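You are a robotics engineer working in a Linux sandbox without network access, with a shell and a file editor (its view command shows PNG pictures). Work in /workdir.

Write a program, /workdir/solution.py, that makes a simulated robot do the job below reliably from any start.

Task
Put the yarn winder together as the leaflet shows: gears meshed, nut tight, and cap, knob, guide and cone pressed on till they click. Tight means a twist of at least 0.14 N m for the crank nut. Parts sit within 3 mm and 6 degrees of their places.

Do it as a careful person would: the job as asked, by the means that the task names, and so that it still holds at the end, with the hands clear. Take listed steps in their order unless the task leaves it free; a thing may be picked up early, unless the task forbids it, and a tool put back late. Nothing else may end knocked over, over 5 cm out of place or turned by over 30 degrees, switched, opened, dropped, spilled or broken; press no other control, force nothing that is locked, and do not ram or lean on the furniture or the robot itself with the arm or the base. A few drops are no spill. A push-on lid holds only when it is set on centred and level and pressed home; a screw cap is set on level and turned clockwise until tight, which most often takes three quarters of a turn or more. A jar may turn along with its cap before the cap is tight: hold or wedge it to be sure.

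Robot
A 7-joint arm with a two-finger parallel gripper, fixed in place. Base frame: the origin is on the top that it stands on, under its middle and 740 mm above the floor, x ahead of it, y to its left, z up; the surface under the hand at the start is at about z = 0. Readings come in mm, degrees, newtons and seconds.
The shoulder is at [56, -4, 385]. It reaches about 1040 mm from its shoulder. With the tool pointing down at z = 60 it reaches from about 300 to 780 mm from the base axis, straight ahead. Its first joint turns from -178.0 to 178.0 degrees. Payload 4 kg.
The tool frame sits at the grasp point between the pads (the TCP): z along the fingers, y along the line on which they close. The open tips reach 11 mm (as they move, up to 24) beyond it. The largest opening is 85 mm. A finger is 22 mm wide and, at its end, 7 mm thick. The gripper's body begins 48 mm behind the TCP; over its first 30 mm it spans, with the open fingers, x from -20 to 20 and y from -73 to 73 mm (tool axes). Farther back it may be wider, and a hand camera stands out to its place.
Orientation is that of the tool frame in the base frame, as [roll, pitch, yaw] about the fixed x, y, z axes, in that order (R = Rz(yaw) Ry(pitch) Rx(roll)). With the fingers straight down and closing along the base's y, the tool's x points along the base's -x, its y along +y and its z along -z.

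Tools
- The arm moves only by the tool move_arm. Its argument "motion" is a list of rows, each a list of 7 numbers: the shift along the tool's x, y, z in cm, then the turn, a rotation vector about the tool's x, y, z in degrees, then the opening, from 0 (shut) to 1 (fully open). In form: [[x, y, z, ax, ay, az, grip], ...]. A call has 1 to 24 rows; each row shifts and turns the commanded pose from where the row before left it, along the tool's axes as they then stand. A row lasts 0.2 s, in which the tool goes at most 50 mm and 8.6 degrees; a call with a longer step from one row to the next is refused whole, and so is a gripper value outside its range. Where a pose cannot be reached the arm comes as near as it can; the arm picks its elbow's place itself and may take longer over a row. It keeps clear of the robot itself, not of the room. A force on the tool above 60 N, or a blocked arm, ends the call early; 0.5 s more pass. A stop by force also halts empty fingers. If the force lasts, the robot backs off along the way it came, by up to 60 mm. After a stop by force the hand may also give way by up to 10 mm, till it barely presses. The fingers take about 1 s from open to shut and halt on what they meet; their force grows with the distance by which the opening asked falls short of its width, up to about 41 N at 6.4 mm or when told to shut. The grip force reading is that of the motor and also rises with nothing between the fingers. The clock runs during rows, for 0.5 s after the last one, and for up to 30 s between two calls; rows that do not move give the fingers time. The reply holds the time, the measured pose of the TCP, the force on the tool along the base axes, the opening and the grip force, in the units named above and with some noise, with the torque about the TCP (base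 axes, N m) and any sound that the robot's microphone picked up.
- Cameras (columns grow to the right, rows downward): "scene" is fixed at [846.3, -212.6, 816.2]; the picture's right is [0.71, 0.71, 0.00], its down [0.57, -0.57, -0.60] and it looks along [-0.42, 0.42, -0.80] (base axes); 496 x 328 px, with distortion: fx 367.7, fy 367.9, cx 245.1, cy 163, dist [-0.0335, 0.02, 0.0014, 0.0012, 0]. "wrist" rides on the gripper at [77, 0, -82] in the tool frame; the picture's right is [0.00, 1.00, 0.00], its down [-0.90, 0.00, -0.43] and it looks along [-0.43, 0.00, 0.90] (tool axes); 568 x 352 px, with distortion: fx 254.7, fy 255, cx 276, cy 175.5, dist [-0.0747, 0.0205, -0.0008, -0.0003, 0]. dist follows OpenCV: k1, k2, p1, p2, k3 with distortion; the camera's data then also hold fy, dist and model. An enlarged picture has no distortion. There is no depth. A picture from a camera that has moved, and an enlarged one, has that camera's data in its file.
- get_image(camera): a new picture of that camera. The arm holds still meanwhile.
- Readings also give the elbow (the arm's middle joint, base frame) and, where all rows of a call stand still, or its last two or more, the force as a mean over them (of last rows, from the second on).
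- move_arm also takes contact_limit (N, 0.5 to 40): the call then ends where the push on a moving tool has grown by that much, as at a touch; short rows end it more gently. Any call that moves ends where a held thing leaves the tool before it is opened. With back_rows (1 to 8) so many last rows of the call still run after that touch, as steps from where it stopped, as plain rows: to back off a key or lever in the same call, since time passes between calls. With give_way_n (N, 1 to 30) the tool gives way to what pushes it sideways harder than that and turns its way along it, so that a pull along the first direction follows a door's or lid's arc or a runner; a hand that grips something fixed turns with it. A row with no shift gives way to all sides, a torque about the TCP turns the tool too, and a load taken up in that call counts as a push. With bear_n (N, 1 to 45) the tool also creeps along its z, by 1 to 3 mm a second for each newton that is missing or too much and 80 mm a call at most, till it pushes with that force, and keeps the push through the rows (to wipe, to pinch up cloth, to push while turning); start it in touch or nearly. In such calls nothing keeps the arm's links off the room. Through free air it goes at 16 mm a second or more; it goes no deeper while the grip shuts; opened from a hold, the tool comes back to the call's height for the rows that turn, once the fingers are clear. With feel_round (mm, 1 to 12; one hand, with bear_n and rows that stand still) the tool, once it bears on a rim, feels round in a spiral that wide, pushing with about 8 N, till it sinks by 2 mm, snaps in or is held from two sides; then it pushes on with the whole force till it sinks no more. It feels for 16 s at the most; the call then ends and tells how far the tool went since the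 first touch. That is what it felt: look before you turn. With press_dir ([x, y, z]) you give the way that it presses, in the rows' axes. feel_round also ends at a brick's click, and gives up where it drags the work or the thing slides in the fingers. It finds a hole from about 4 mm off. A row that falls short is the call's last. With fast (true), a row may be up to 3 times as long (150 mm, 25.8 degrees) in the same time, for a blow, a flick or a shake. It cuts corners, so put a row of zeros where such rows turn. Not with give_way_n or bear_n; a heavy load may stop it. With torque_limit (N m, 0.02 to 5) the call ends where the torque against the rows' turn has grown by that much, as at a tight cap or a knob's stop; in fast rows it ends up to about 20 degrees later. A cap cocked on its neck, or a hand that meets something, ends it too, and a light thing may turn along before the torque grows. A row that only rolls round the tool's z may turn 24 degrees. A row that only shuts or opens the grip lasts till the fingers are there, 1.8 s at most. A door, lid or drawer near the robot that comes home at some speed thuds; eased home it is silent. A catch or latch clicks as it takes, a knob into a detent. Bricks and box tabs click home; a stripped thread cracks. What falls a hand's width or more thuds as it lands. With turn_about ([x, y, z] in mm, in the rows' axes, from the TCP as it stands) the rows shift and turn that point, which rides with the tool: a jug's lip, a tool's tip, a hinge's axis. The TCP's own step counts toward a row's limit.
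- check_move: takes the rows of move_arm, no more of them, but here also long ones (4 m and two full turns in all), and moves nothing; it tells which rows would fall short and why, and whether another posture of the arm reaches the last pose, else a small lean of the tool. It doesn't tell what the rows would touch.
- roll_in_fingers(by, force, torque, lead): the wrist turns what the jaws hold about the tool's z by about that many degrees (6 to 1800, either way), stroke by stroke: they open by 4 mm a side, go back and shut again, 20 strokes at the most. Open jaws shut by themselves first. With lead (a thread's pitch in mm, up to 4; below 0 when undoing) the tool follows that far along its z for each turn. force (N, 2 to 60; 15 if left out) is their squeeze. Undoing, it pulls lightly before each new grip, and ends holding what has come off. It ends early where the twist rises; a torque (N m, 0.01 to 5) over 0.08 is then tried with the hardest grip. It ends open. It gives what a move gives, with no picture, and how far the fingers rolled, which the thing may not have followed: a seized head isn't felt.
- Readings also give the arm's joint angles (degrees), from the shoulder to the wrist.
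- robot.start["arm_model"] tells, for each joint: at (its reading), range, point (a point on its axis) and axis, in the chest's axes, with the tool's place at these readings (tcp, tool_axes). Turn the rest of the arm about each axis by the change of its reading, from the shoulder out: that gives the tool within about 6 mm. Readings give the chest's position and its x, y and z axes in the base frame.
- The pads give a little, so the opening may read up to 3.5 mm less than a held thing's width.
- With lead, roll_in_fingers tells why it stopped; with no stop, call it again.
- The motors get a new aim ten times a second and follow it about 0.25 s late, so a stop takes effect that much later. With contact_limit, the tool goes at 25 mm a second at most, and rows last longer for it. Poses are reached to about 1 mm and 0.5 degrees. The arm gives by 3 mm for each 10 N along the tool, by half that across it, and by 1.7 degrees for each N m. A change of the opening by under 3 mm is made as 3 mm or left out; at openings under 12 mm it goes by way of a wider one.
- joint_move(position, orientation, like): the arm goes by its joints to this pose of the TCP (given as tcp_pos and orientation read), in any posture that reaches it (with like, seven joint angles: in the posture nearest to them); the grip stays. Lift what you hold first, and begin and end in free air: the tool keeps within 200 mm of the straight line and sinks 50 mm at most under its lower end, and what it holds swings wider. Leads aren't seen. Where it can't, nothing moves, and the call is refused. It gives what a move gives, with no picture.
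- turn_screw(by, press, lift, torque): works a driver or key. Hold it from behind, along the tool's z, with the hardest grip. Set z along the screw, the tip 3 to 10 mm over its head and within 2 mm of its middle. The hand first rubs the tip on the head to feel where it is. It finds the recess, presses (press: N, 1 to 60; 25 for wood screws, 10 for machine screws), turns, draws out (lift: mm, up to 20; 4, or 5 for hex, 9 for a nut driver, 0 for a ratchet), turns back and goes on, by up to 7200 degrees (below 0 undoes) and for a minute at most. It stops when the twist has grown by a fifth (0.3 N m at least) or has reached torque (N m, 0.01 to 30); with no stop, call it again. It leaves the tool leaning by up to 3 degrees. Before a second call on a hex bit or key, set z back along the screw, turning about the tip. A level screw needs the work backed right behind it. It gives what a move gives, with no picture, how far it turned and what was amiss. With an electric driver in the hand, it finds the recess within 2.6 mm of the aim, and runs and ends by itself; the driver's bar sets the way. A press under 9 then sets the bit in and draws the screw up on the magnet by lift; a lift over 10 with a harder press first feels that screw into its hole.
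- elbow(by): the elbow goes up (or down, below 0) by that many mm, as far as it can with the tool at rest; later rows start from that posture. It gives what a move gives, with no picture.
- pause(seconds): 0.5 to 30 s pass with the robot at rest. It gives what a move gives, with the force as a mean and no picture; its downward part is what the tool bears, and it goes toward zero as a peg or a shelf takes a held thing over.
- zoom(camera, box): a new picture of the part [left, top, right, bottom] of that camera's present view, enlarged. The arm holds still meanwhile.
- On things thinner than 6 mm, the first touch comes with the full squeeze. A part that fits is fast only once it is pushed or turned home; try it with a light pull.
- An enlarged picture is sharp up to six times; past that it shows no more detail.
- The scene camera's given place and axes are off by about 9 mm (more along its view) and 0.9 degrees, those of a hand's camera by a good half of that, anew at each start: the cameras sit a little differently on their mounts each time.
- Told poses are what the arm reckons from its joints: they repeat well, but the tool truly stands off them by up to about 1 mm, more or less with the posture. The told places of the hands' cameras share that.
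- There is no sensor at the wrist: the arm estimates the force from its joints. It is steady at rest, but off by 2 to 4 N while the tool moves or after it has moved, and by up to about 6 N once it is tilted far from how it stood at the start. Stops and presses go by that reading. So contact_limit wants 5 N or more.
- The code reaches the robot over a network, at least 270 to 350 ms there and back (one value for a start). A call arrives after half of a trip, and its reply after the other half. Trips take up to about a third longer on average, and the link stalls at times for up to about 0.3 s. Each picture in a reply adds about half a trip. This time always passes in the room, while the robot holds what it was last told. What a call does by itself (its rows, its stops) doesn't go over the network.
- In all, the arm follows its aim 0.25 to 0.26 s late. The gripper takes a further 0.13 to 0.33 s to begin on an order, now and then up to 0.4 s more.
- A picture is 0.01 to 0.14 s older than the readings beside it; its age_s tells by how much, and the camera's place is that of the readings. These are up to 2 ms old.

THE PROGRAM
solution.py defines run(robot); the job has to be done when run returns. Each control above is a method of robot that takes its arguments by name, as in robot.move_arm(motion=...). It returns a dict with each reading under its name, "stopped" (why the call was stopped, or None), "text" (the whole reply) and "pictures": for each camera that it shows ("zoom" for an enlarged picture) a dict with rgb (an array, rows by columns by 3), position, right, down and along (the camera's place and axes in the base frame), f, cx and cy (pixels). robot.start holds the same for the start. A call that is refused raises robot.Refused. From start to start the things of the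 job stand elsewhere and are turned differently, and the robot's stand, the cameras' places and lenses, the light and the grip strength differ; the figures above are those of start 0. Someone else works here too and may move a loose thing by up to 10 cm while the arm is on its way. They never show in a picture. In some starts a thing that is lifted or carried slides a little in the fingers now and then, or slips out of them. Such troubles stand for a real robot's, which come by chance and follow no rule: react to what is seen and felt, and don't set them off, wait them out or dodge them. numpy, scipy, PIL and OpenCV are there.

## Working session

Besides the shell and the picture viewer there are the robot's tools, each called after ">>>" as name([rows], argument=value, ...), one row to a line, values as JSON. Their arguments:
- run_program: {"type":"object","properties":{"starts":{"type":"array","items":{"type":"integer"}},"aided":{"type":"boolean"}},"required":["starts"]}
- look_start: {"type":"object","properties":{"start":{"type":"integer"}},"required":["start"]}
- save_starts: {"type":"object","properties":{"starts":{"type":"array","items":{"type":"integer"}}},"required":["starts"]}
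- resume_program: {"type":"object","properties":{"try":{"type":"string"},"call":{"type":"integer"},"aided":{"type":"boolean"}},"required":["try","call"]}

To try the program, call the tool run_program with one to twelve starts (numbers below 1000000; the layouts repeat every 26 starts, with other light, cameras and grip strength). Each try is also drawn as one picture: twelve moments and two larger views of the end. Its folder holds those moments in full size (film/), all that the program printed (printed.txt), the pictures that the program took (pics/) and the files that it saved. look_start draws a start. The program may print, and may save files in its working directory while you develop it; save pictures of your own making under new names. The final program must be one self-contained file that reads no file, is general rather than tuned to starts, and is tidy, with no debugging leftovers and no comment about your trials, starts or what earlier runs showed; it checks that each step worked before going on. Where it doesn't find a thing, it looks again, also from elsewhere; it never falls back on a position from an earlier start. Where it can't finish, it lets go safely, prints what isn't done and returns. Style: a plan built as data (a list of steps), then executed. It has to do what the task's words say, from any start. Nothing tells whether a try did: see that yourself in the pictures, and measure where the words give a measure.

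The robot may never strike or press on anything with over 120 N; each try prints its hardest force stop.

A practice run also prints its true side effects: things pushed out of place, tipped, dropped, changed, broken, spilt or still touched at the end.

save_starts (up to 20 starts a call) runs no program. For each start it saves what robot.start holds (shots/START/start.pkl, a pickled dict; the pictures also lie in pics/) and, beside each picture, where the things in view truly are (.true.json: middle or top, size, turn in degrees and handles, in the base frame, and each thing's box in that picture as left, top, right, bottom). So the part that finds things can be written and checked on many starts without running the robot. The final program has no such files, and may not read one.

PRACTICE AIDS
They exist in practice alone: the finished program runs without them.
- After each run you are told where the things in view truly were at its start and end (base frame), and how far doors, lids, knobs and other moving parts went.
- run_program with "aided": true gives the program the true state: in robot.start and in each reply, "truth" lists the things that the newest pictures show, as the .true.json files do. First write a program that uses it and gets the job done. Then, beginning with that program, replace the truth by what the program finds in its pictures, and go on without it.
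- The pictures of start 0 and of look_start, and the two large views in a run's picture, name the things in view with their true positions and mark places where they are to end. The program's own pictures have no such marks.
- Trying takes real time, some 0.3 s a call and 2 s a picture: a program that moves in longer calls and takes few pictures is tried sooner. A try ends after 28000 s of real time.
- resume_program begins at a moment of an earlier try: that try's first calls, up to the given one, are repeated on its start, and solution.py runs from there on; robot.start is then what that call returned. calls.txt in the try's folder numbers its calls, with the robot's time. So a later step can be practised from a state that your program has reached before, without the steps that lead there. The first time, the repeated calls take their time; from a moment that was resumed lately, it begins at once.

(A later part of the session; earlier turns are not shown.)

```bash
cd /workdir && cat src/70_job.py dev/wrap.py dev/build.sh dev/ed.py dev/o.py dev/resume.py
```

```text
# ------------------------------------------------------------------------------------------ job

SPINS = np.arange(0, 360, 15)
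NUT_TWIST, NUT_PITCH = 0.2, 1.0
ATTEMPTS = 6


@dataclass(frozen=True, eq=False)
class Seat:
    """Where a part ends on its host, and how far above that it meets its post.

    `most_slant` bounds the hand's slant from the part's axis; `wishes` prices the part's SPINS.
    """
    part: Thing
    host: Thing
    place: np.ndarray
    entry: float
    most_slant: float
    wishes: np.ndarray = field(default_factory=lambda: np.zeros(len(SPINS)))


class Job:
    """The steps of the job. Each checks its result and raises a Setback if that is amiss."""

    def __init__(self, robot):
        self.hand = Hand(robot)
        self.arm, self.camera, self.world = self.hand.arm, self.hand.camera, self.hand.world
        self.surveys = 0
        self.relayed = set()
        self.threaded = set()
        self.clicked = set()

    def survey(self):
        """Looks over the whole table from high up and finds the base."""
        arm, world = self.arm, self.world
        foot = SHOULDER * (1, 1, 0)
        out = (arm.pose[:3, 3] - foot) * (1, 1, 0)
        high = shifted(arm.aim, UP * max(0, 400 - arm.aim[2, 3]))
        arm.opening = 0.0
        arm.go(high, shifted(high, -unit(out) * max(0, length(out) - 430)))
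        spin, side = math.copysign(160, arm.joints[6]), math.copysign(1, out[1])
        views = []
        for bearing in side * (np.array([50, 0, -50]) + (0, 20, -20)[self.surveys % 3]):
            lookout = frame(foot + turn(0, 0, bearing) @ (370, 0, 500), turn(0, 0, bearing + spin) @ DOWN)
            self.hand.swing(joints_for(lookout)[0])
            views.append(self.camera.wide())
        self.surveys += 1
        world.views += views
        self.camera.balance(views)
        find = max((world.recognise(view, BASE, point) for view in views for point in world.sightings(view, BASE)[:2]),
                   key=lambda find: find.score, default=Find())
        if find.score < 0.22:
            raise Setback('the base is nowhere to be seen')
        world.map_out(find.pose)

    def calibrate(self):
        """Measures the base from three sides, and with that how the camera truly sits on the hand."""
        world, measured = self.world, []
        for spin in np.array([110, 0, -110]) * math.copysign(1, self.arm.joints[6]):
            self.hand.look_at(world.middle(BASE), 270, lambda backs, joints: np.abs(joints[:, 6] - spin) + 60 * np.abs(backs[:, 2] - 0.85), BASE)
            world.views.append(self.camera.wide())
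            find = world.recognise(world.views[-1], BASE, world.middle(BASE))
            if find.score > BASE.sure / 2:
                views = [self.camera.close(carry(find.pose, (x, 0, 25)), 75) for x in (-80, 45)]
                find = fit(BASE, find.pose, views, (10, 10, 10, 1, 1, 3), reaches=(3, 2, 1, 0.6, 0.6))
                if find.score > BASE.sure:
                    measured.append((views[0], find.pose))
        if len(measured) < 3:
            raise Setback('the base could not be measured from all sides')
        world.map_out(self.camera.calibrate(measured, LANDMARKS))

    def find_parts(self):
        self.world.glance()
        for thing in LOOSE:
            if thing is not BLOCK:
                self.hand.seek(thing)

    def clear_base(self):
        """Sets aside every part that lies on the base or against it."""
        world = self.world
        for part in LOOSE:
            if part.grip and part in world.poses and part not in world.fixed:
                feet = carry(inverse(world.poses[BASE]) @ world.poses[part], part.shape.cloud) * (1, 1, 0)
                if PLATE.distance(feet).min() < 8:
                    self.hand.inspect(part)
                    if not self.hand.set_aside(part):
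                        raise Setback(f'the {part.name} cannot be taken off the base')

    def home(self, seat):
        return self.world.poses[seat.host] @ seat.place

    def choose_transfer(self, seat):
        """Plans how to bring the part to its seat; first moves it, or what hems it in, if that helps."""
        hand, world, part = self.hand, self.world, seat.part
        targets = np.array([spun(self.home(seat), spin) for spin in SPINS])
        for attempt in range(4):
            hand.inspect(part)
            pose, room = world.poses[part], world.room(part)
            holds = picks(part, pose, side_holds(part, seat.most_slant), room, self.arm.joints, 300)
            plan = transfer(part, pose, holds, targets, seat.wishes, room)
            if plan and (plan.cost < 80 or part in self.relayed):
                return plan
            if hand.set_aside(part):
                self.relayed.add(part)
            elif plan:
                return plan
            elif attempt:
                neighbour = world.nearest_part(part)
                if neighbour:
                    hand.inspect(neighbour)
                    hand.set_aside(neighbour)
        raise Setback(f'there is no way to take the {part.name}')

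    def height(self, seat):
        """How far the load is above its seat."""
        return self.hand.load_pose[2, 3] - self.home(seat)[2, 3]

    def thread(self, seat, target):
        """Lowers the load on to its post, feeling for the hole if need be. Gives the force read in free air."""
        hand, arm = self.hand, self.arm
        hand.hover(target, seat.entry + HOVER)
        arm.go(shifted(target, UP * (seat.entry + 4)) @ hand.load.hold)
        idle = arm.force
        arm.feel(shifted(target, -UP * 1.5) @ hand.load.hold, 8)
        hand.check_way(False)
        if self.height(seat) > seat.entry - 4:
            arm.creep([], 10, idle, feel_round=4)
            hand.check_way(False)
        if self.height(seat) > seat.entry - 4:
            raise Setback(f'the {seat.part.name} does not go on to its post')
        self.threaded.add(seat.part)
        return idle

    def rest(self, seat, idle):
        """A nut only has to rest on its thread."""

    def mesh(self, seat, idle):
        """Turns a gear to and fro under a light push until its teeth drop between those of its neighbour."""
        arm = self.arm
        for angle in (8, -16, 20, -24, 28, -32):
            if self.height(seat) < 1.5:
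                return
            arm.creep(line(arm.aim, spun(arm.aim, angle), swing=2), 6, idle)
            self.hand.check_way(False)
            arm.feel(shifted(arm.aim, -UP * (self.height(seat) + 1.5)), 8)

    def press(self, seat, idle):
        """Presses harder and harder until the part clicks."""
        for force in (14, 20, 26, 32, 38):
            if self.arm.clicks:
                break
            self.arm.bear(force, idle)
        if self.arm.clicks:
            self.clicked.add(seat.part)

    def height_seen(self, seat):
        """How far above its seat the camera shows the part on its post; None if it is not there."""
        world, home = self.world, self.home(seat)
        pose = spun(home, heading(home[:3, :3].T @ world.poses[seat.part][:3, 0]))
        view = self.camera.close(carry(pose, seat.part.shape.middle), 1.25 * seat.part.shape.radius + 12)
        find = max((fit(seat.part, shifted(pose, UP * rise), [view], (0.5, 0.5, 4, 0.5, 0.5, 4), world.solids(seat.part))
                    for rise in np.arange(0, seat.entry, 6)), key=lambda find: find.support)
        return find.pose[2, 3] - home[2, 3] if find.score > seat.part.sure / 2 else None

    def mount(self, seat, fasten):
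        hand, world, part = self.hand, self.world, seat.part
        self.clear_base()
        if seat.host is not BASE:
            hand.look_anew(seat.host, world.middle(seat.host), NEAR)
            world.resettle(seat.host)
        plan = self.choose_transfer(seat)
        hand.take(plan)
        self.arm.clicks = 0
        idle = self.thread(seat, plan.target)
        fasten(self, seat, idle)
        felt = self.height(seat)
        hand.let_go(idle)
        seen = self.height_seen(seat)
        if seen is None or seen > 5 or min(seen, felt) > 2:
            raise Setback(f'the {part.name} is not home')
        world.fixed.add(part)

    def tighten(self):
        """Screws the nut down until its twist is reached."""
        hand, arm, world = self.hand, self.arm, self.world
        width = NUT.grip.width
        poses = np.array([frame(UP * (6 + fingertip(width)), turn(0, 0, spin) @ DOWN) for spin in SPINS])
        room = world.room(NUT)
        costs = sum(crowding(world.poses[NUT] @ poses @ spun(frame(), back), width + PLAY, room) for back in (45, 90, 135))
        costs = costs + 0.2 * np.abs(joints_for(world.poses[NUT] @ poses)[:, 6] - 90)
        holds = picks(NUT, world.poses[NUT], Holds(width, poses, costs), room, arm.joints, 1)
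        if not len(holds.poses):
            raise Setback('the nut cannot be reached from above')
        hand.approach(NUT, width, holds.poses[0])
        for _ in range(6):
            is_tight = arm.screw(900, NUT_TWIST, NUT_PITCH)
            if 'stopped' in arm.text:
                break
        arm.jaws(width + PLAY)
        hand.withdraw()
        seen = self.height_seen(NUT_HOME)
        if seen is not None:
            world.poses[NUT] = shifted(self.home(NUT_HOME), UP * max(seen, 0))
        if not is_tight or seen is None or seen > 3:
            raise Setback('the nut is not tight')

    def stand_clear(self):
        arm = self.arm
        if self.hand.load:
            self.hand.park_load()
        arm.slide(UP * max(0, 260 - arm.aim[2, 3]))

    def attempt(self, step):
        """Does the step, again and again if it meets setbacks. Tells whether it is done."""
        for _ in range(ATTEMPTS):
            try:
                if self.hand.load:
                    self.hand.park_load()
                step.action(self, *step.arguments)
                return True
            except Setback as setback:
                print(f'{step.title}: {setback}')
        return False


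@dataclass(frozen=True)
class Step:
    title: str
    action: callable
    arguments: tuple = ()


def mounting(title, fasten, *seat):
    return Step(title, Job.mount, (Seat(*seat), fasten))


def raised(pose, height):
    return pose @ frame(UP * height)


NUT_HOME = Seat(NUT, BASE, raised(CRANK, 42.3), 13.7, 0)

PLAN = [
    Step('survey the table', Job.survey),
    Step('calibrate the camera', Job.calibrate),
    Step('find the parts', Job.find_parts),
    mounting('put on the small gear', Job.mesh, SMALL_GEAR, BASE, raised(SPINDLE, 18), 32, 0),
    mounting('mesh the idler gear', Job.mesh, IDLER, BASE, raised(AXLE, 18), 34.5, 0),
    mounting('mesh the crank gear', Job.mesh, CRANK_GEAR, BASE, raised(CRANK, 18), 38, 0, 0.2 * np.abs(wrapped(SPINS + 45))),
    mounting('put on the nut', Job.rest, NUT, BASE, raised(CRANK, 48.7), 7.3, 45),
    Step('tighten the nut', Job.tighten),
    mounting('press on the cap', Job.press, CAP, BASE, raised(AXLE, 43.2), 9.3, 45),
    mounting('press on the knob', Job.press, KNOB, CRANK_GEAR, CRANK_PIN, 16, 72),
    mounting('press in the guide', Job.press, GUIDE, BASE, raised(SOCKET, 16.7), 19.3, 80, np.where(SPINS % 180, 40, SPINS / 30)),
    mounting('press on the cone', Job.press, CONE, BASE, raised(SPINDLE, 58), 14, 90),
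]


def run(robot):
    job = Job(robot)
    for done, step in enumerate(PLAN):
        if not job.attempt(step):
            print('Not done:', ', '.join(step.title for step in PLAN[done:]))
            break
    job.attempt(Step('stand clear', Job.stand_clear))


# ---- dev wrapper: logging only
import pickle, time, traceback
np.set_printoptions(suppress=True, linewidth=200, precision=1)
_S = dict(t=0.0, n=0, truth={}, calls=[], fits=[], cpu=time.process_time())
_KNOWN = ('time_s', 'tcp_pos', 'orientation', 'force:', 'torque', 'finger_gap', 'grip_force', 'joint angles', 'elbow', 'joints allow', 'chest', 'mean')
def _log(*a):
    print(f"[{_S['t']:6.1f} #{_S['n']}]", *a)
def _wrap(cls, name, before=None, after=None):
    old = getattr(cls, name)
    def new(self, *a, **k):
        if before: before(self, *a, **k)
        r = old(self, *a, **k)
        if after: after(self, r, *a, **k)
        return r
    setattr(cls, name, new)
def _call(self, r, control, **k):
    _S['n'] += 1
    _S['t'] = r.get('time_s', _S['t'])
    for t in r.get('truth', None) or []: _S['truth'][t['name']] = t
    _S['calls'].append((control, k, {a: b for a, b in r.items()}))
    if control != 'zoom':
        extra = [l[:110] for l in r['text'].split('\n') if not l.startswith(_KNOWN)]
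        opts = {a: b for a, b in k.items() if a not in ('motion', 'position', 'orientation', 'like', 'press_dir')}
        _log('   ', control[:5], len(k.get('motion', [])), opts or '', self.pose[:3, 3], f'tilt {angle_between(self.pose[:3, 2], -UP):.0f}', 'F', self.force, 'g', self.gap,
             self.joints.round().astype(int) if control[0] == 'j' else '', extra or '')
_wrap(Arm, 'call', after=_call)
_old_call = Arm.call
def _call2(self, control, **k):
    try: return _old_call(self, control, **k)
    except Setback as e:
        _S['calls'].append((control, k, str(e))); _log('REFUSED', e); raise
Arm.call = _call2
def _desc(thing, find):
    if find.pose is None: return 'none'
    m = carry(find.pose, thing.shape.middle); t = _S['truth'].get(thing.name)
    return f"s={find.score:.2f} sup={find.support:.0f} at {m} tilt {angle_between(find.pose[:3, 2], UP):.1f} " + (f"err {m - t['centre']} ttilt {t['tilt']}" if t else '')
def _rec(self, r, view, thing, point):
    _log('recognise', thing.name, np.array(point), _desc(thing, r)); _S['fits'].append((view.n, thing.name, r.pose, r.score, view.camera.error))
_wrap(World, 'recognise', after=_rec)
def _mea(self, r, thing, pose, slack, axes=np.eye(3)):
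    d = (carry(r.pose, thing.shape.middle) - carry(pose, thing.shape.middle)) @ axes
    _log('measure', thing.name, _desc(thing, r), 'moved', d.round(2).tolist(), turn_of(r.pose[:3, :3] @ pose[:3, :3].T) @ axes)
    _S['fits'].append((_S['n'], thing.name, r.pose, r.score, self.camera.error))
_wrap(World, 'measure', after=_mea)
_wrap(Camera, 'take', after=lambda s, v, c: setattr(v, 'n', _S['n']))
_wrap(Camera, 'calibrate', after=lambda s, r, m, k: _log('calib', s.error[:3, 3], turn_of(s.error[:3, :3]).round(2).tolist(), 'base', r[:3, 3], round(heading(r[:3, 0]), 2)))
_wrap(Hand, 'take', before=lambda s, p: _log('TAKE', p.part.name, f'cost {p.cost:.0f} width {p.width} tilts {angle_between((s.world.poses[p.part] @ p.hold)[:3, 2], -UP):.0f} {angle_between((p.target @ p.hold)[:3, 2], -UP):.0f} to', p.target[:3, 3], 'hold', p.hold[:3, 3]))
_wrap(Hand, 'inspect', before=lambda s, t: _log('inspect', t.name))
_wrap(Hand, 'look_anew', before=lambda s, t, p, d: _log('look for', t.name, p, d))
_wrap(Hand, 'let_go', before=lambda s, i: _log('let go at', s.load_pose[:3, 3], 'in base', carry(inverse(s.world.poses[BASE]), s.load_pose[:3, 3])))
_wrap(Job, 'height_seen', after=lambda s, r, seat: _log('SEEN', seat.part.name, r))
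_wrap(Job, 'thread', after=lambda s, r, seat, t: _log('threaded', round(s.height(seat), 1), 'off', (s.hand.load_pose - t)[:2, 3]))
_wrap(Job, 'attempt', before=lambda s, st: _log('=====', st.title, f"cpu {time.process_time() - _S['cpu']:.0f}"))
_BY = {t.name: t for t in (*LOOSE, BASE, LEAFLET)}
_S['ckpt'] = []
def _ckpt(job, step):
    w = job.world; nm = lambda c: [t.name for t in c]
    _S['ckpt'].append(dict(title=step.title, call=_S['n'], poses={t.name: p.copy() for t, p in w.poses.items()}, unknown=w.unknown.astype(np.float16), doubted=nm(w.doubted), fallen=nm(w.fallen), fixed=nm(w.fixed),
        last={t.name: p for t, p in w.last_known.items()}, error=job.camera.error, grey=job.camera.grey, opening=job.arm.opening, aim=job.arm.aim,
        cam={k: getattr(job.camera, k) for k in ('place', 'lens', 'distortion', 'size')}, readings={k: v for k, v in _S.get('last', {}).items() if k != 'pictures'}))
_wrap(Job, 'attempt', before=_ckpt)
_LIMIT = 1100
def _guard(self, control, **k):
    if _S['t'] - _S.setdefault('t_step', 0) > 330 or _S['t'] > _LIMIT: raise RuntimeError('dev time limit')
_wrap(Arm, 'call', before=_guard)
_wrap(Job, 'attempt', before=lambda s, st: _S.update(t_step=_S['t'] or _S['start'].get('time_s', 0)))
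def _keep(self, r): _S['last'] = r
_wrap(Arm, 'note', before=_keep)
def _restore(robot, C):
    global PLAN
    def cam_init(self, arm):
        self.arm = arm; self.error = C['error']; self.grey = C['grey']; self.__dict__.update(C['cam'])
    Camera.__init__ = cam_init
    old_arm = Arm.__init__
    def arm_init(self, robot):
        self.robot = robot; self.clicks = 0; self.note(C['readings']); self.opening = C['opening']; self.aim = C.get('aim', self.pose)
    Arm.__init__ = arm_init
    def job_init(job, r, robot):
        w = job.world; w.poses = {_BY[n]: p for n, p in C['poses'].items()}; w.unknown = C['unknown'].astype(np.float32)
        for k in ('doubted', 'fallen', 'fixed'): setattr(w, k, {_BY[n] for n in C[k]})
        w.last_known = {_BY[n]: p for n, p in C['last'].items()}
    _wrap(Job, '__init__', after=job_init)
    PLAN = PLAN[[s.title for s in PLAN].index(C['title']):]
    _S['n'] = C['call']
_RESUME = None
_STOP = None
_run = run
def run(robot):
    _S['start'] = dict(robot.start)
    global PLAN
    if _RESUME:
        import base64, zlib
        _restore(robot, pickle.loads(zlib.decompress(base64.b64decode(_RESUME))))
    if _STOP: PLAN = PLAN[:[_STOP in s.title for s in PLAN].index(True) + 1]
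    try: _run(robot)
    except Exception: print(traceback.format_exc())
    _log('END', f"cpu {time.process_time() - _S['cpu']:.0f}")
    pickle.dump(_S, open('log.pkl', 'wb'))
#!/bin/sh
# build.sh [final]
cd /workdir; cat src/*.py > solution.py
[ "$1" = final ] || cat dev/wrap.py >> solution.py
python3 -m py_compile solution.py && python3 -c "import solution" && wc -l solution.py
M={'H':'src/00_head.py','S':'src/10_shapes.py','A':'src/20_arm.py','V':'src/30_vision.py','W':'src/40_world.py','P':'src/50_plan.py','N':'src/60_hand.py','J':'src/70_job.py','D':'dev/wrap.py'}
def sub(fn,old,new,cnt=1):
    fn=M.get(fn,fn)
    s=open(fn).read(); assert old in s,(fn,old); assert cnt!=1 or s.count(old)==1,('ambiguous',fn,old); open(fn,'w').write(s.replace(old,new) if cnt!=1 else s.replace(old,new,1))
def between(fn,a,b,new):
    fn=M.get(fn,fn)
    s=open(fn).read(); assert s.count(a)==1,(a,s.count(a)); i=s.index(a); j=s.index(b,i+1) if b else len(s); open(fn,'w').write(s[:i]+new+s[j:])
# offline access to a run's log
import sys,pickle,glob,time; sys.path.insert(0,'dev')
exec(''.join(open(f).read() for f in sorted(glob.glob('src/*.py'))))
from fit0 import grid as mont
np.set_printoptions(precision=2,suppress=True,linewidth=200)
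BY={t.name:t for t in (*LOOSE,BASE,LEAFLET)}
class FR:
    class Refused(Exception): pass
def log(t): return pickle.load(open(glob.glob(f'runs/{t}*/log.pkl')[0],'rb'))
def job_at(D,title,nth=0):
    r=FR(); r.start=D['start']; J=Job(r); C=[c for c in D['ckpt'] if title in c['title']][nth]; w=J.world
    if C['readings']: J.arm.note(C['readings'])
    J.camera.error,J.camera.grey=C['error'],C['grey']; w.poses={BY[n]:p for n,p in C['poses'].items()}; w.unknown=C['unknown'].astype(np.float32)
    for k in ('doubted','fallen','fixed'): setattr(w,k,{BY[n] for n in C[k]})
    return J
def calls(D): return [c for c in D['calls'] if not isinstance(c[2],str)]
def view(D,J,n):
    C=calls(D); n0=D['ckpt'][0]['call']; gap=[c[2]['finger_gap'] for c in C[:n-n0] if 'finger_gap' in c[2]]
    p=C[n-1-n0][2]['pictures']['zoom']; v=View(p,J.camera,gap[-1] if gap else 0); v.rgb=p['rgb']; return v
def overlay(v,items,sc=1):
    im=cv2.resize(v.rgb,None,fx=sc,fy=sc,interpolation=cv2.INTER_CUBIC)[:,:,::-1].copy()
    for th,pose in items:
        if pose is None: continue
        P,_,O=th.shape.edges(carry(inverse(pose),v.eye[:3,3])) if th.shape.forms else (th.shape.solids[0].surface(20),0,np.ones((999,3)))
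        for u,o in zip(v.project(carry(pose,P)),O): cv2.circle(im,tuple(np.round(((u+.5)*sc-.5)*8).astype(int).clip(-99999,99999).tolist()),9,(0,255,0) if o.any() else (255,0,255),-1,cv2.LINE_AA,3)
    return im
def hmap(room):
    h=room.heights; return cv2.applyColorMap(np.uint8(np.clip(np.where(h<0,0,np.sqrt(np.maximum(h,0))*8+30),0,255)),cv2.COLORMAP_TURBO)[50:790,160:960][::-1,::-1].copy()
def fits(D,lo=0,hi=1e9,name='',cols=5,out='out/a.png',size=300):
    J=job_at(D,'',-1); ims=[]
    for n,nm,pose,score,err in D['fits']:
        if lo<=n<=hi and name in nm:
            J.camera.error=err; im=overlay(view(D,J,n),[(BY[nm],pose)]); im=cv2.resize(im[:,im.shape[1]//2-im.shape[0]//2:][:,:im.shape[0]],(size,size),interpolation=cv2.INTER_AREA)
            cv2.putText(im,f'{n} {nm.split()[-1]} {score:.2f}',(4,size-8),0,.55,(0,255,255),2); ims.append(im)
    mont(ims,cols,out); print(len(ims))
# resume.py TRY 'title part' ['stop title part'] : builds solution.py that resumes there; prints the call number
import sys,pickle,zlib,base64,os
os.system('dev/build.sh')
s=open('solution.py').read()
if sys.argv[1]!='-':
    D=pickle.load(open(f'runs/{sys.argv[1]}/log.pkl','rb')); C=[c for c in D['ckpt'] if sys.argv[2] in c['title']][0]
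    s=s.replace('_RESUME = None','_RESUME = '+repr(base64.b64encode(zlib.compress(pickle.dumps(C))).decode())); print(C['title'],'call',C['call'])
if len(sys.argv)>3: s=s.replace('_STOP = None',f'_STOP = {sys.argv[3]!r}')
open('solution.py','w').write(s)
```

```bash
cd /workdir; cat dev/c1.py dev/c2.py dev/h1.py dev/v4.py; ls runs | tail -30
```

```text
exec(open('dev/o.py').read())
def calib_views(D):
    J=job_at(D,'calibrate'); J.camera.error=frame(); C=calls(D)
    n0=[c['call'] for c in D['ckpt'] if 'calibrate' in c['title']][0]; n1=[c['call'] for c in D['ckpt'] if 'find the' in c['title']][0]
    out=[]
    for n,nm,pose,score,err in D['fits']:
        if n0<n<=n1 and nm=='base' and score>.15: out.append((n,pose,[view(D,J,n+k) for k in (0,1,2)]))
    return J,out
if __name__=='__main__':
  ims=[]
  for r in sys.argv[1:]:
    D=log(r); J,out=calib_views(D); print(r)
    for n,pose,vs in out:
        f=fit(BASE,pose,vs[1:],(10,10,10,1,1,3),reaches=(3,2,1,.6,.6)); e=vs[0].eye
        print(n,f'{f.score:.2f}',f.pose[:3,3],turn_of(f.pose[:3,:3]),'eye',e[:3,3]-f.pose[:3,3],'cam z',e[:3,2])
        ims+=[overlay(v,[(BASE,f.pose)]) for v in vs[1:]]
  mont(ims[:12],2 if len(ims)<7 else 3,'out/a.png')
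import sys; sys.path.insert(0,'dev')
from c1 import *
def cal(cam,measured,marks):
    seen = [(view, view.project(carry(pose, marks)), view.grain(pose[:3, 3])) for view, pose in measured]
    guess = frame(measured[0][1][:3, 3] * (1, 1, 0), turn(0, 0, heading(measured[0][1][:3, 0])))
    slack = np.array([5, 5, 6, 0.6, 0.6, 0.6, 30, 30, ZS, 0.1, 0.1, 5])
    def misfit(errors):
        cam.error = frame(errors[:3], turn(*errors[3:6]))
        points = carry(guess @ frame(errors[6:9], turn(*errors[9:])), marks)
        return np.r_[errors / slack, np.ravel([(view.project(points) - pixels) * grain / 0.4 for view, pixels, grain in seen])]
    errors = optimize.least_squares(misfit, np.zeros(12)).x
    return guess @ frame(errors[6:9], turn(*errors[9:])), np.sqrt(np.mean(misfit(errors) ** 2))
ZS=.5
def evaluate(D,J):
    C=calls(D); E=[]
    for n,nm,pose,score,err in D['fits']:
        if nm in ('small gear','idler gear','crank gear') and score>.35 and n>45:
            tr=[t for t in C[n-1][2].get('truth',[]) if t['name']==nm]
            if not tr: continue
            v=view(D,J,n); th=BY[nm]
            f=fit(th,pose,[v],(4,4,4,.5,.5,3))
            e=carry(f.pose,th.shape.middle)-tr[0]['centre']
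            if length(e)<8: E.append(np.r_[e,e@v.eye[:3,:3]])
    E=np.array(E); return E.mean(0),E.std(0),len(E)
if __name__=='__main__':
  for r in sys.argv[1:]:
    D=log(r); J,out=calib_views(D); out=out[:3]; print(r)
    F=[fit(BASE,pose,vs[1:],(10,10,10,1,1,3),reaches=(3,2,1,.6,.6)) for n,pose,vs in out]
    for it in range(4):
        pose,rms=cal(J.camera,[(o[2][1],f.pose) for o,f in zip(out,F)],LANDMARKS)
        print('  ',it,J.camera.error[:3,3],turn_of(J.camera.error[:3,:3]),pose[:3,3],f'rms {rms:.2f}',[round(float(f.score),2) for f in F])
        if it in (0,3): print('       ',*evaluate(D,J))
        F=[fit(BASE,pose,vs[1:],(1.5,1.5,1.5,.2,.2,.3),reaches=(2,1,.6,.6)) for n,_,vs in out]
# in-hand fits: null distribution and simulated slides
import sys; sys.path.insert(0,'dev')
exec(open('dev/o.py').read())
def inhand(r):
    D=log(r); J=job_at(D,'',-1); C=calls(D); n0=D['ckpt'][0]['call']
    for n,nm,pose,score,err in D['fits']:
        prev=[c[2] for c in C[:n-n0] if 'grip_force' in c[2]][-1]
        if prev['grip_force']>20 and prev['finger_gap']>10:
            t=[t for t in C[n-n0-1][2].get('truth',[]) if t['name']==nm]
            if t: yield n,BY[nm],pose,view(D,J,n),t[0],prev
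if __name__=='__main__':
  for r in sys.argv[1:]:
    for n,th,pose,v,t,prev in inhand(r):
        ax=v.tool[:3,:3]; mid=carry(pose,th.shape.middle)
        if t['tilt']<3: p0=frame(axes=turn(0,0,heading(pose[:3,0]))); p0=shifted(p0,np.array(t['centre'])+(.6,.3,0)-carry(p0,th.shape.middle)) if th is not CONE else pose
        else: p0=pose
        out=[]
        for d,a in (((0,0,0),0),((3,0,0),0),((0,0,3),0),((0,0,0),8)):
            piv=carry(v.tool,UP*15); p=frame(piv+ax@d,turn(*ax[:,1]*a))@shifted(p0,-piv)
            F=[fit(th,p,[v],s,(),ax) for s in SLIDES]
            e=[(carry(f.pose,th.shape.middle)-carry(p0,th.shape.middle))@ax for f in F]; rot=[turn_of(f.pose[:3,:3]@p0[:3,:3].T)@ax[:,1] for f in F]
            out.append(f'{F[0].score:.2f}/{F[1].score:.2f} '+' '.join(f'({x[0]:4.1f},{x[2]:4.1f},{q:3.0f})' for x,q in zip(e,rot)))
        print(r[4:],n,th.name[-5:],f"sl{angle_between(-ax[:,2],p0[:3,2]):3.0f} G{prev['grip_force']:.0f}",' | '.join(out))
# offline planner check on survey data
import sys; sys.path.insert(0,'dev')
from v2 import *
import v1
exec(open('src/50_plan.py').read(),v1.__dict__); from v1 import *
def world(f):
    D,cam,V,W,wides=prep(f); c='out/cachew_'+f[9:16]+'.pkl'
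    if os.path.exists(c):
        P,W.unknown=pickle.load(open(c,'rb')); W.poses.update({BY[n]:p for n,p in P.items()}); W.doubted=set(); return D,cam,W
    for th in LOOSE:
        best=Find()
        if th is BLOCK:
            for v in wides:
                for p in W.sightings(v,th):
                    if length(p-D['truth']['yarn guide']['centre'])<120: best=max(best,W.recognise(v,th,p),key=lambda a:a.score)
        elif th.name in D['truth']:
            for v in [v for t,v,_ in V if t==th.name]+wides:
                p=np.array(D['truth'][th.name]['centre'])
                if v.shows(p[None])[0] and best.score<.25: best=max(best,W.recognise(v,th,p),key=lambda a:a.score)
            if best.score<.25 and th is not CONE: best=Find(frame(p*(1,1,0)+UP*th.rests[0].floor))
        if best.pose is not None: W.poses[th]=best.pose; W.doubted.discard(th)
    for v in wides: W.carve(v)
    pickle.dump(({t.name:p for t,p in W.poses.items() if t in LOOSE},W.unknown),open(c,'wb'))
    return D,cam,W
SE=[(SMALL_GEAR,SPINDLE@frame(UP*18),0),(IDLER,AXLE@frame(UP*18),0),(CRANK_GEAR,CRANK@frame(UP*18),0),(NUT,CRANK@frame(UP*48.7),0),(CAP,AXLE@frame(UP*43.2),45),(KNOB,None,72),(GUIDE,SOCKET@frame(UP*16.7),80),(CONE,SPINDLE@frame(UP*58),90)]
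def aside(W,th,J):
    room=W.room(th); pose=W.poses[th]; tg=parking(th,W.middle(th),room)
    for H in [side_holds(th,180)]+([end_holds(th)] if th.grip.ends else []):
        T=transfer(th,pose,picks(th,pose,H,room,J,60),*tg,room)
        if T: return T
def tl(p): return round(angle_between(p[:3,2],-UP))
if __name__=='__main__':
  ims=[]
  for f in FILES:
    D,cam,W=world(f); out=[]; t0=time.time(); J=np.array([30,30,0,90,0,60,0.])
    h=W.room().heights; ims.append(cv2.applyColorMap(np.uint8(np.clip(np.where(h<0,0,np.sqrt(np.maximum(h,0))*11+30),0,255)),cv2.COLORMAP_TURBO)[100:740,200:1000][::-2,::-2])
    if CONE in W.poses and PLATE.moved(W.poses[BASE]).distance(carry(W.poses[CONE],CONE.shape.cloud)*(1,1,0)+UP*5).min()<8:
        T=aside(W,CONE,J)
        out.append('ASIDE '+(f'{T.cost:.0f}' if T else 'FAIL'))
        if T: W.poses[CONE]=T.target
    for th,pl,ms in SE:
        seat=W.poses[BASE]@pl if pl is not None else W.poses[CRANK_GEAR]@CRANK_PIN
        tg=np.array([spun(seat,a) for a in range(0,360,15)]); a=np.abs(wrapped(np.arange(0,360,15)+(45 if th is CRANK_GEAR else 0)))
        wi={CRANK_GEAR:a*.2,GUIDE:np.where(a%180,40,a/30)}.get(th,a*0.)
        s=th.name.split()[-1][:4]+':'
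        if th not in W.poses: out.append(s+'?'); W.poses[th]=seat; continue
        for k in range(3):
            room=W.room(th); pose=W.poses[th]
            T=transfer(th,pose,picks(th,pose,side_holds(th,ms),room,J,300),tg,wi,room)
            if T and (k or T.cost<80): s+=f'{T.cost:.0f}({tl(pose@T.hold)},{tl(T.target@T.hold)})'; break
            R=aside(W,th,J)
            if not R: s+='FAIL'; break
            s+=f'R{R.cost:.0f}({tl(pose@R.hold)},{tl(R.target@R.hold)}{"E" if R.width==40 else ""})>'; W.poses[th]=R.target
        W.poses[th]=T.target if T else seat; out.append(s)
    print(f[14:16],' '.join(out),f'{time.time()-t0:.0f}s',flush=True)
  mont(ims,4,'out/a.png')
013_start55
013_start56
013_start57
013_start58
013_start59
013_start60
013_start61
013_start62
013_start63
014_start65
014_start66
014_start67
014_start68
014_start69
014_start70
014_start71
014_start73
014_start74
014_start75
014_start76
014_start77
015_start1
016_start1
017_start1
018_start1
019_start1
020_start2
020_start3
021_start4
021_start5
```

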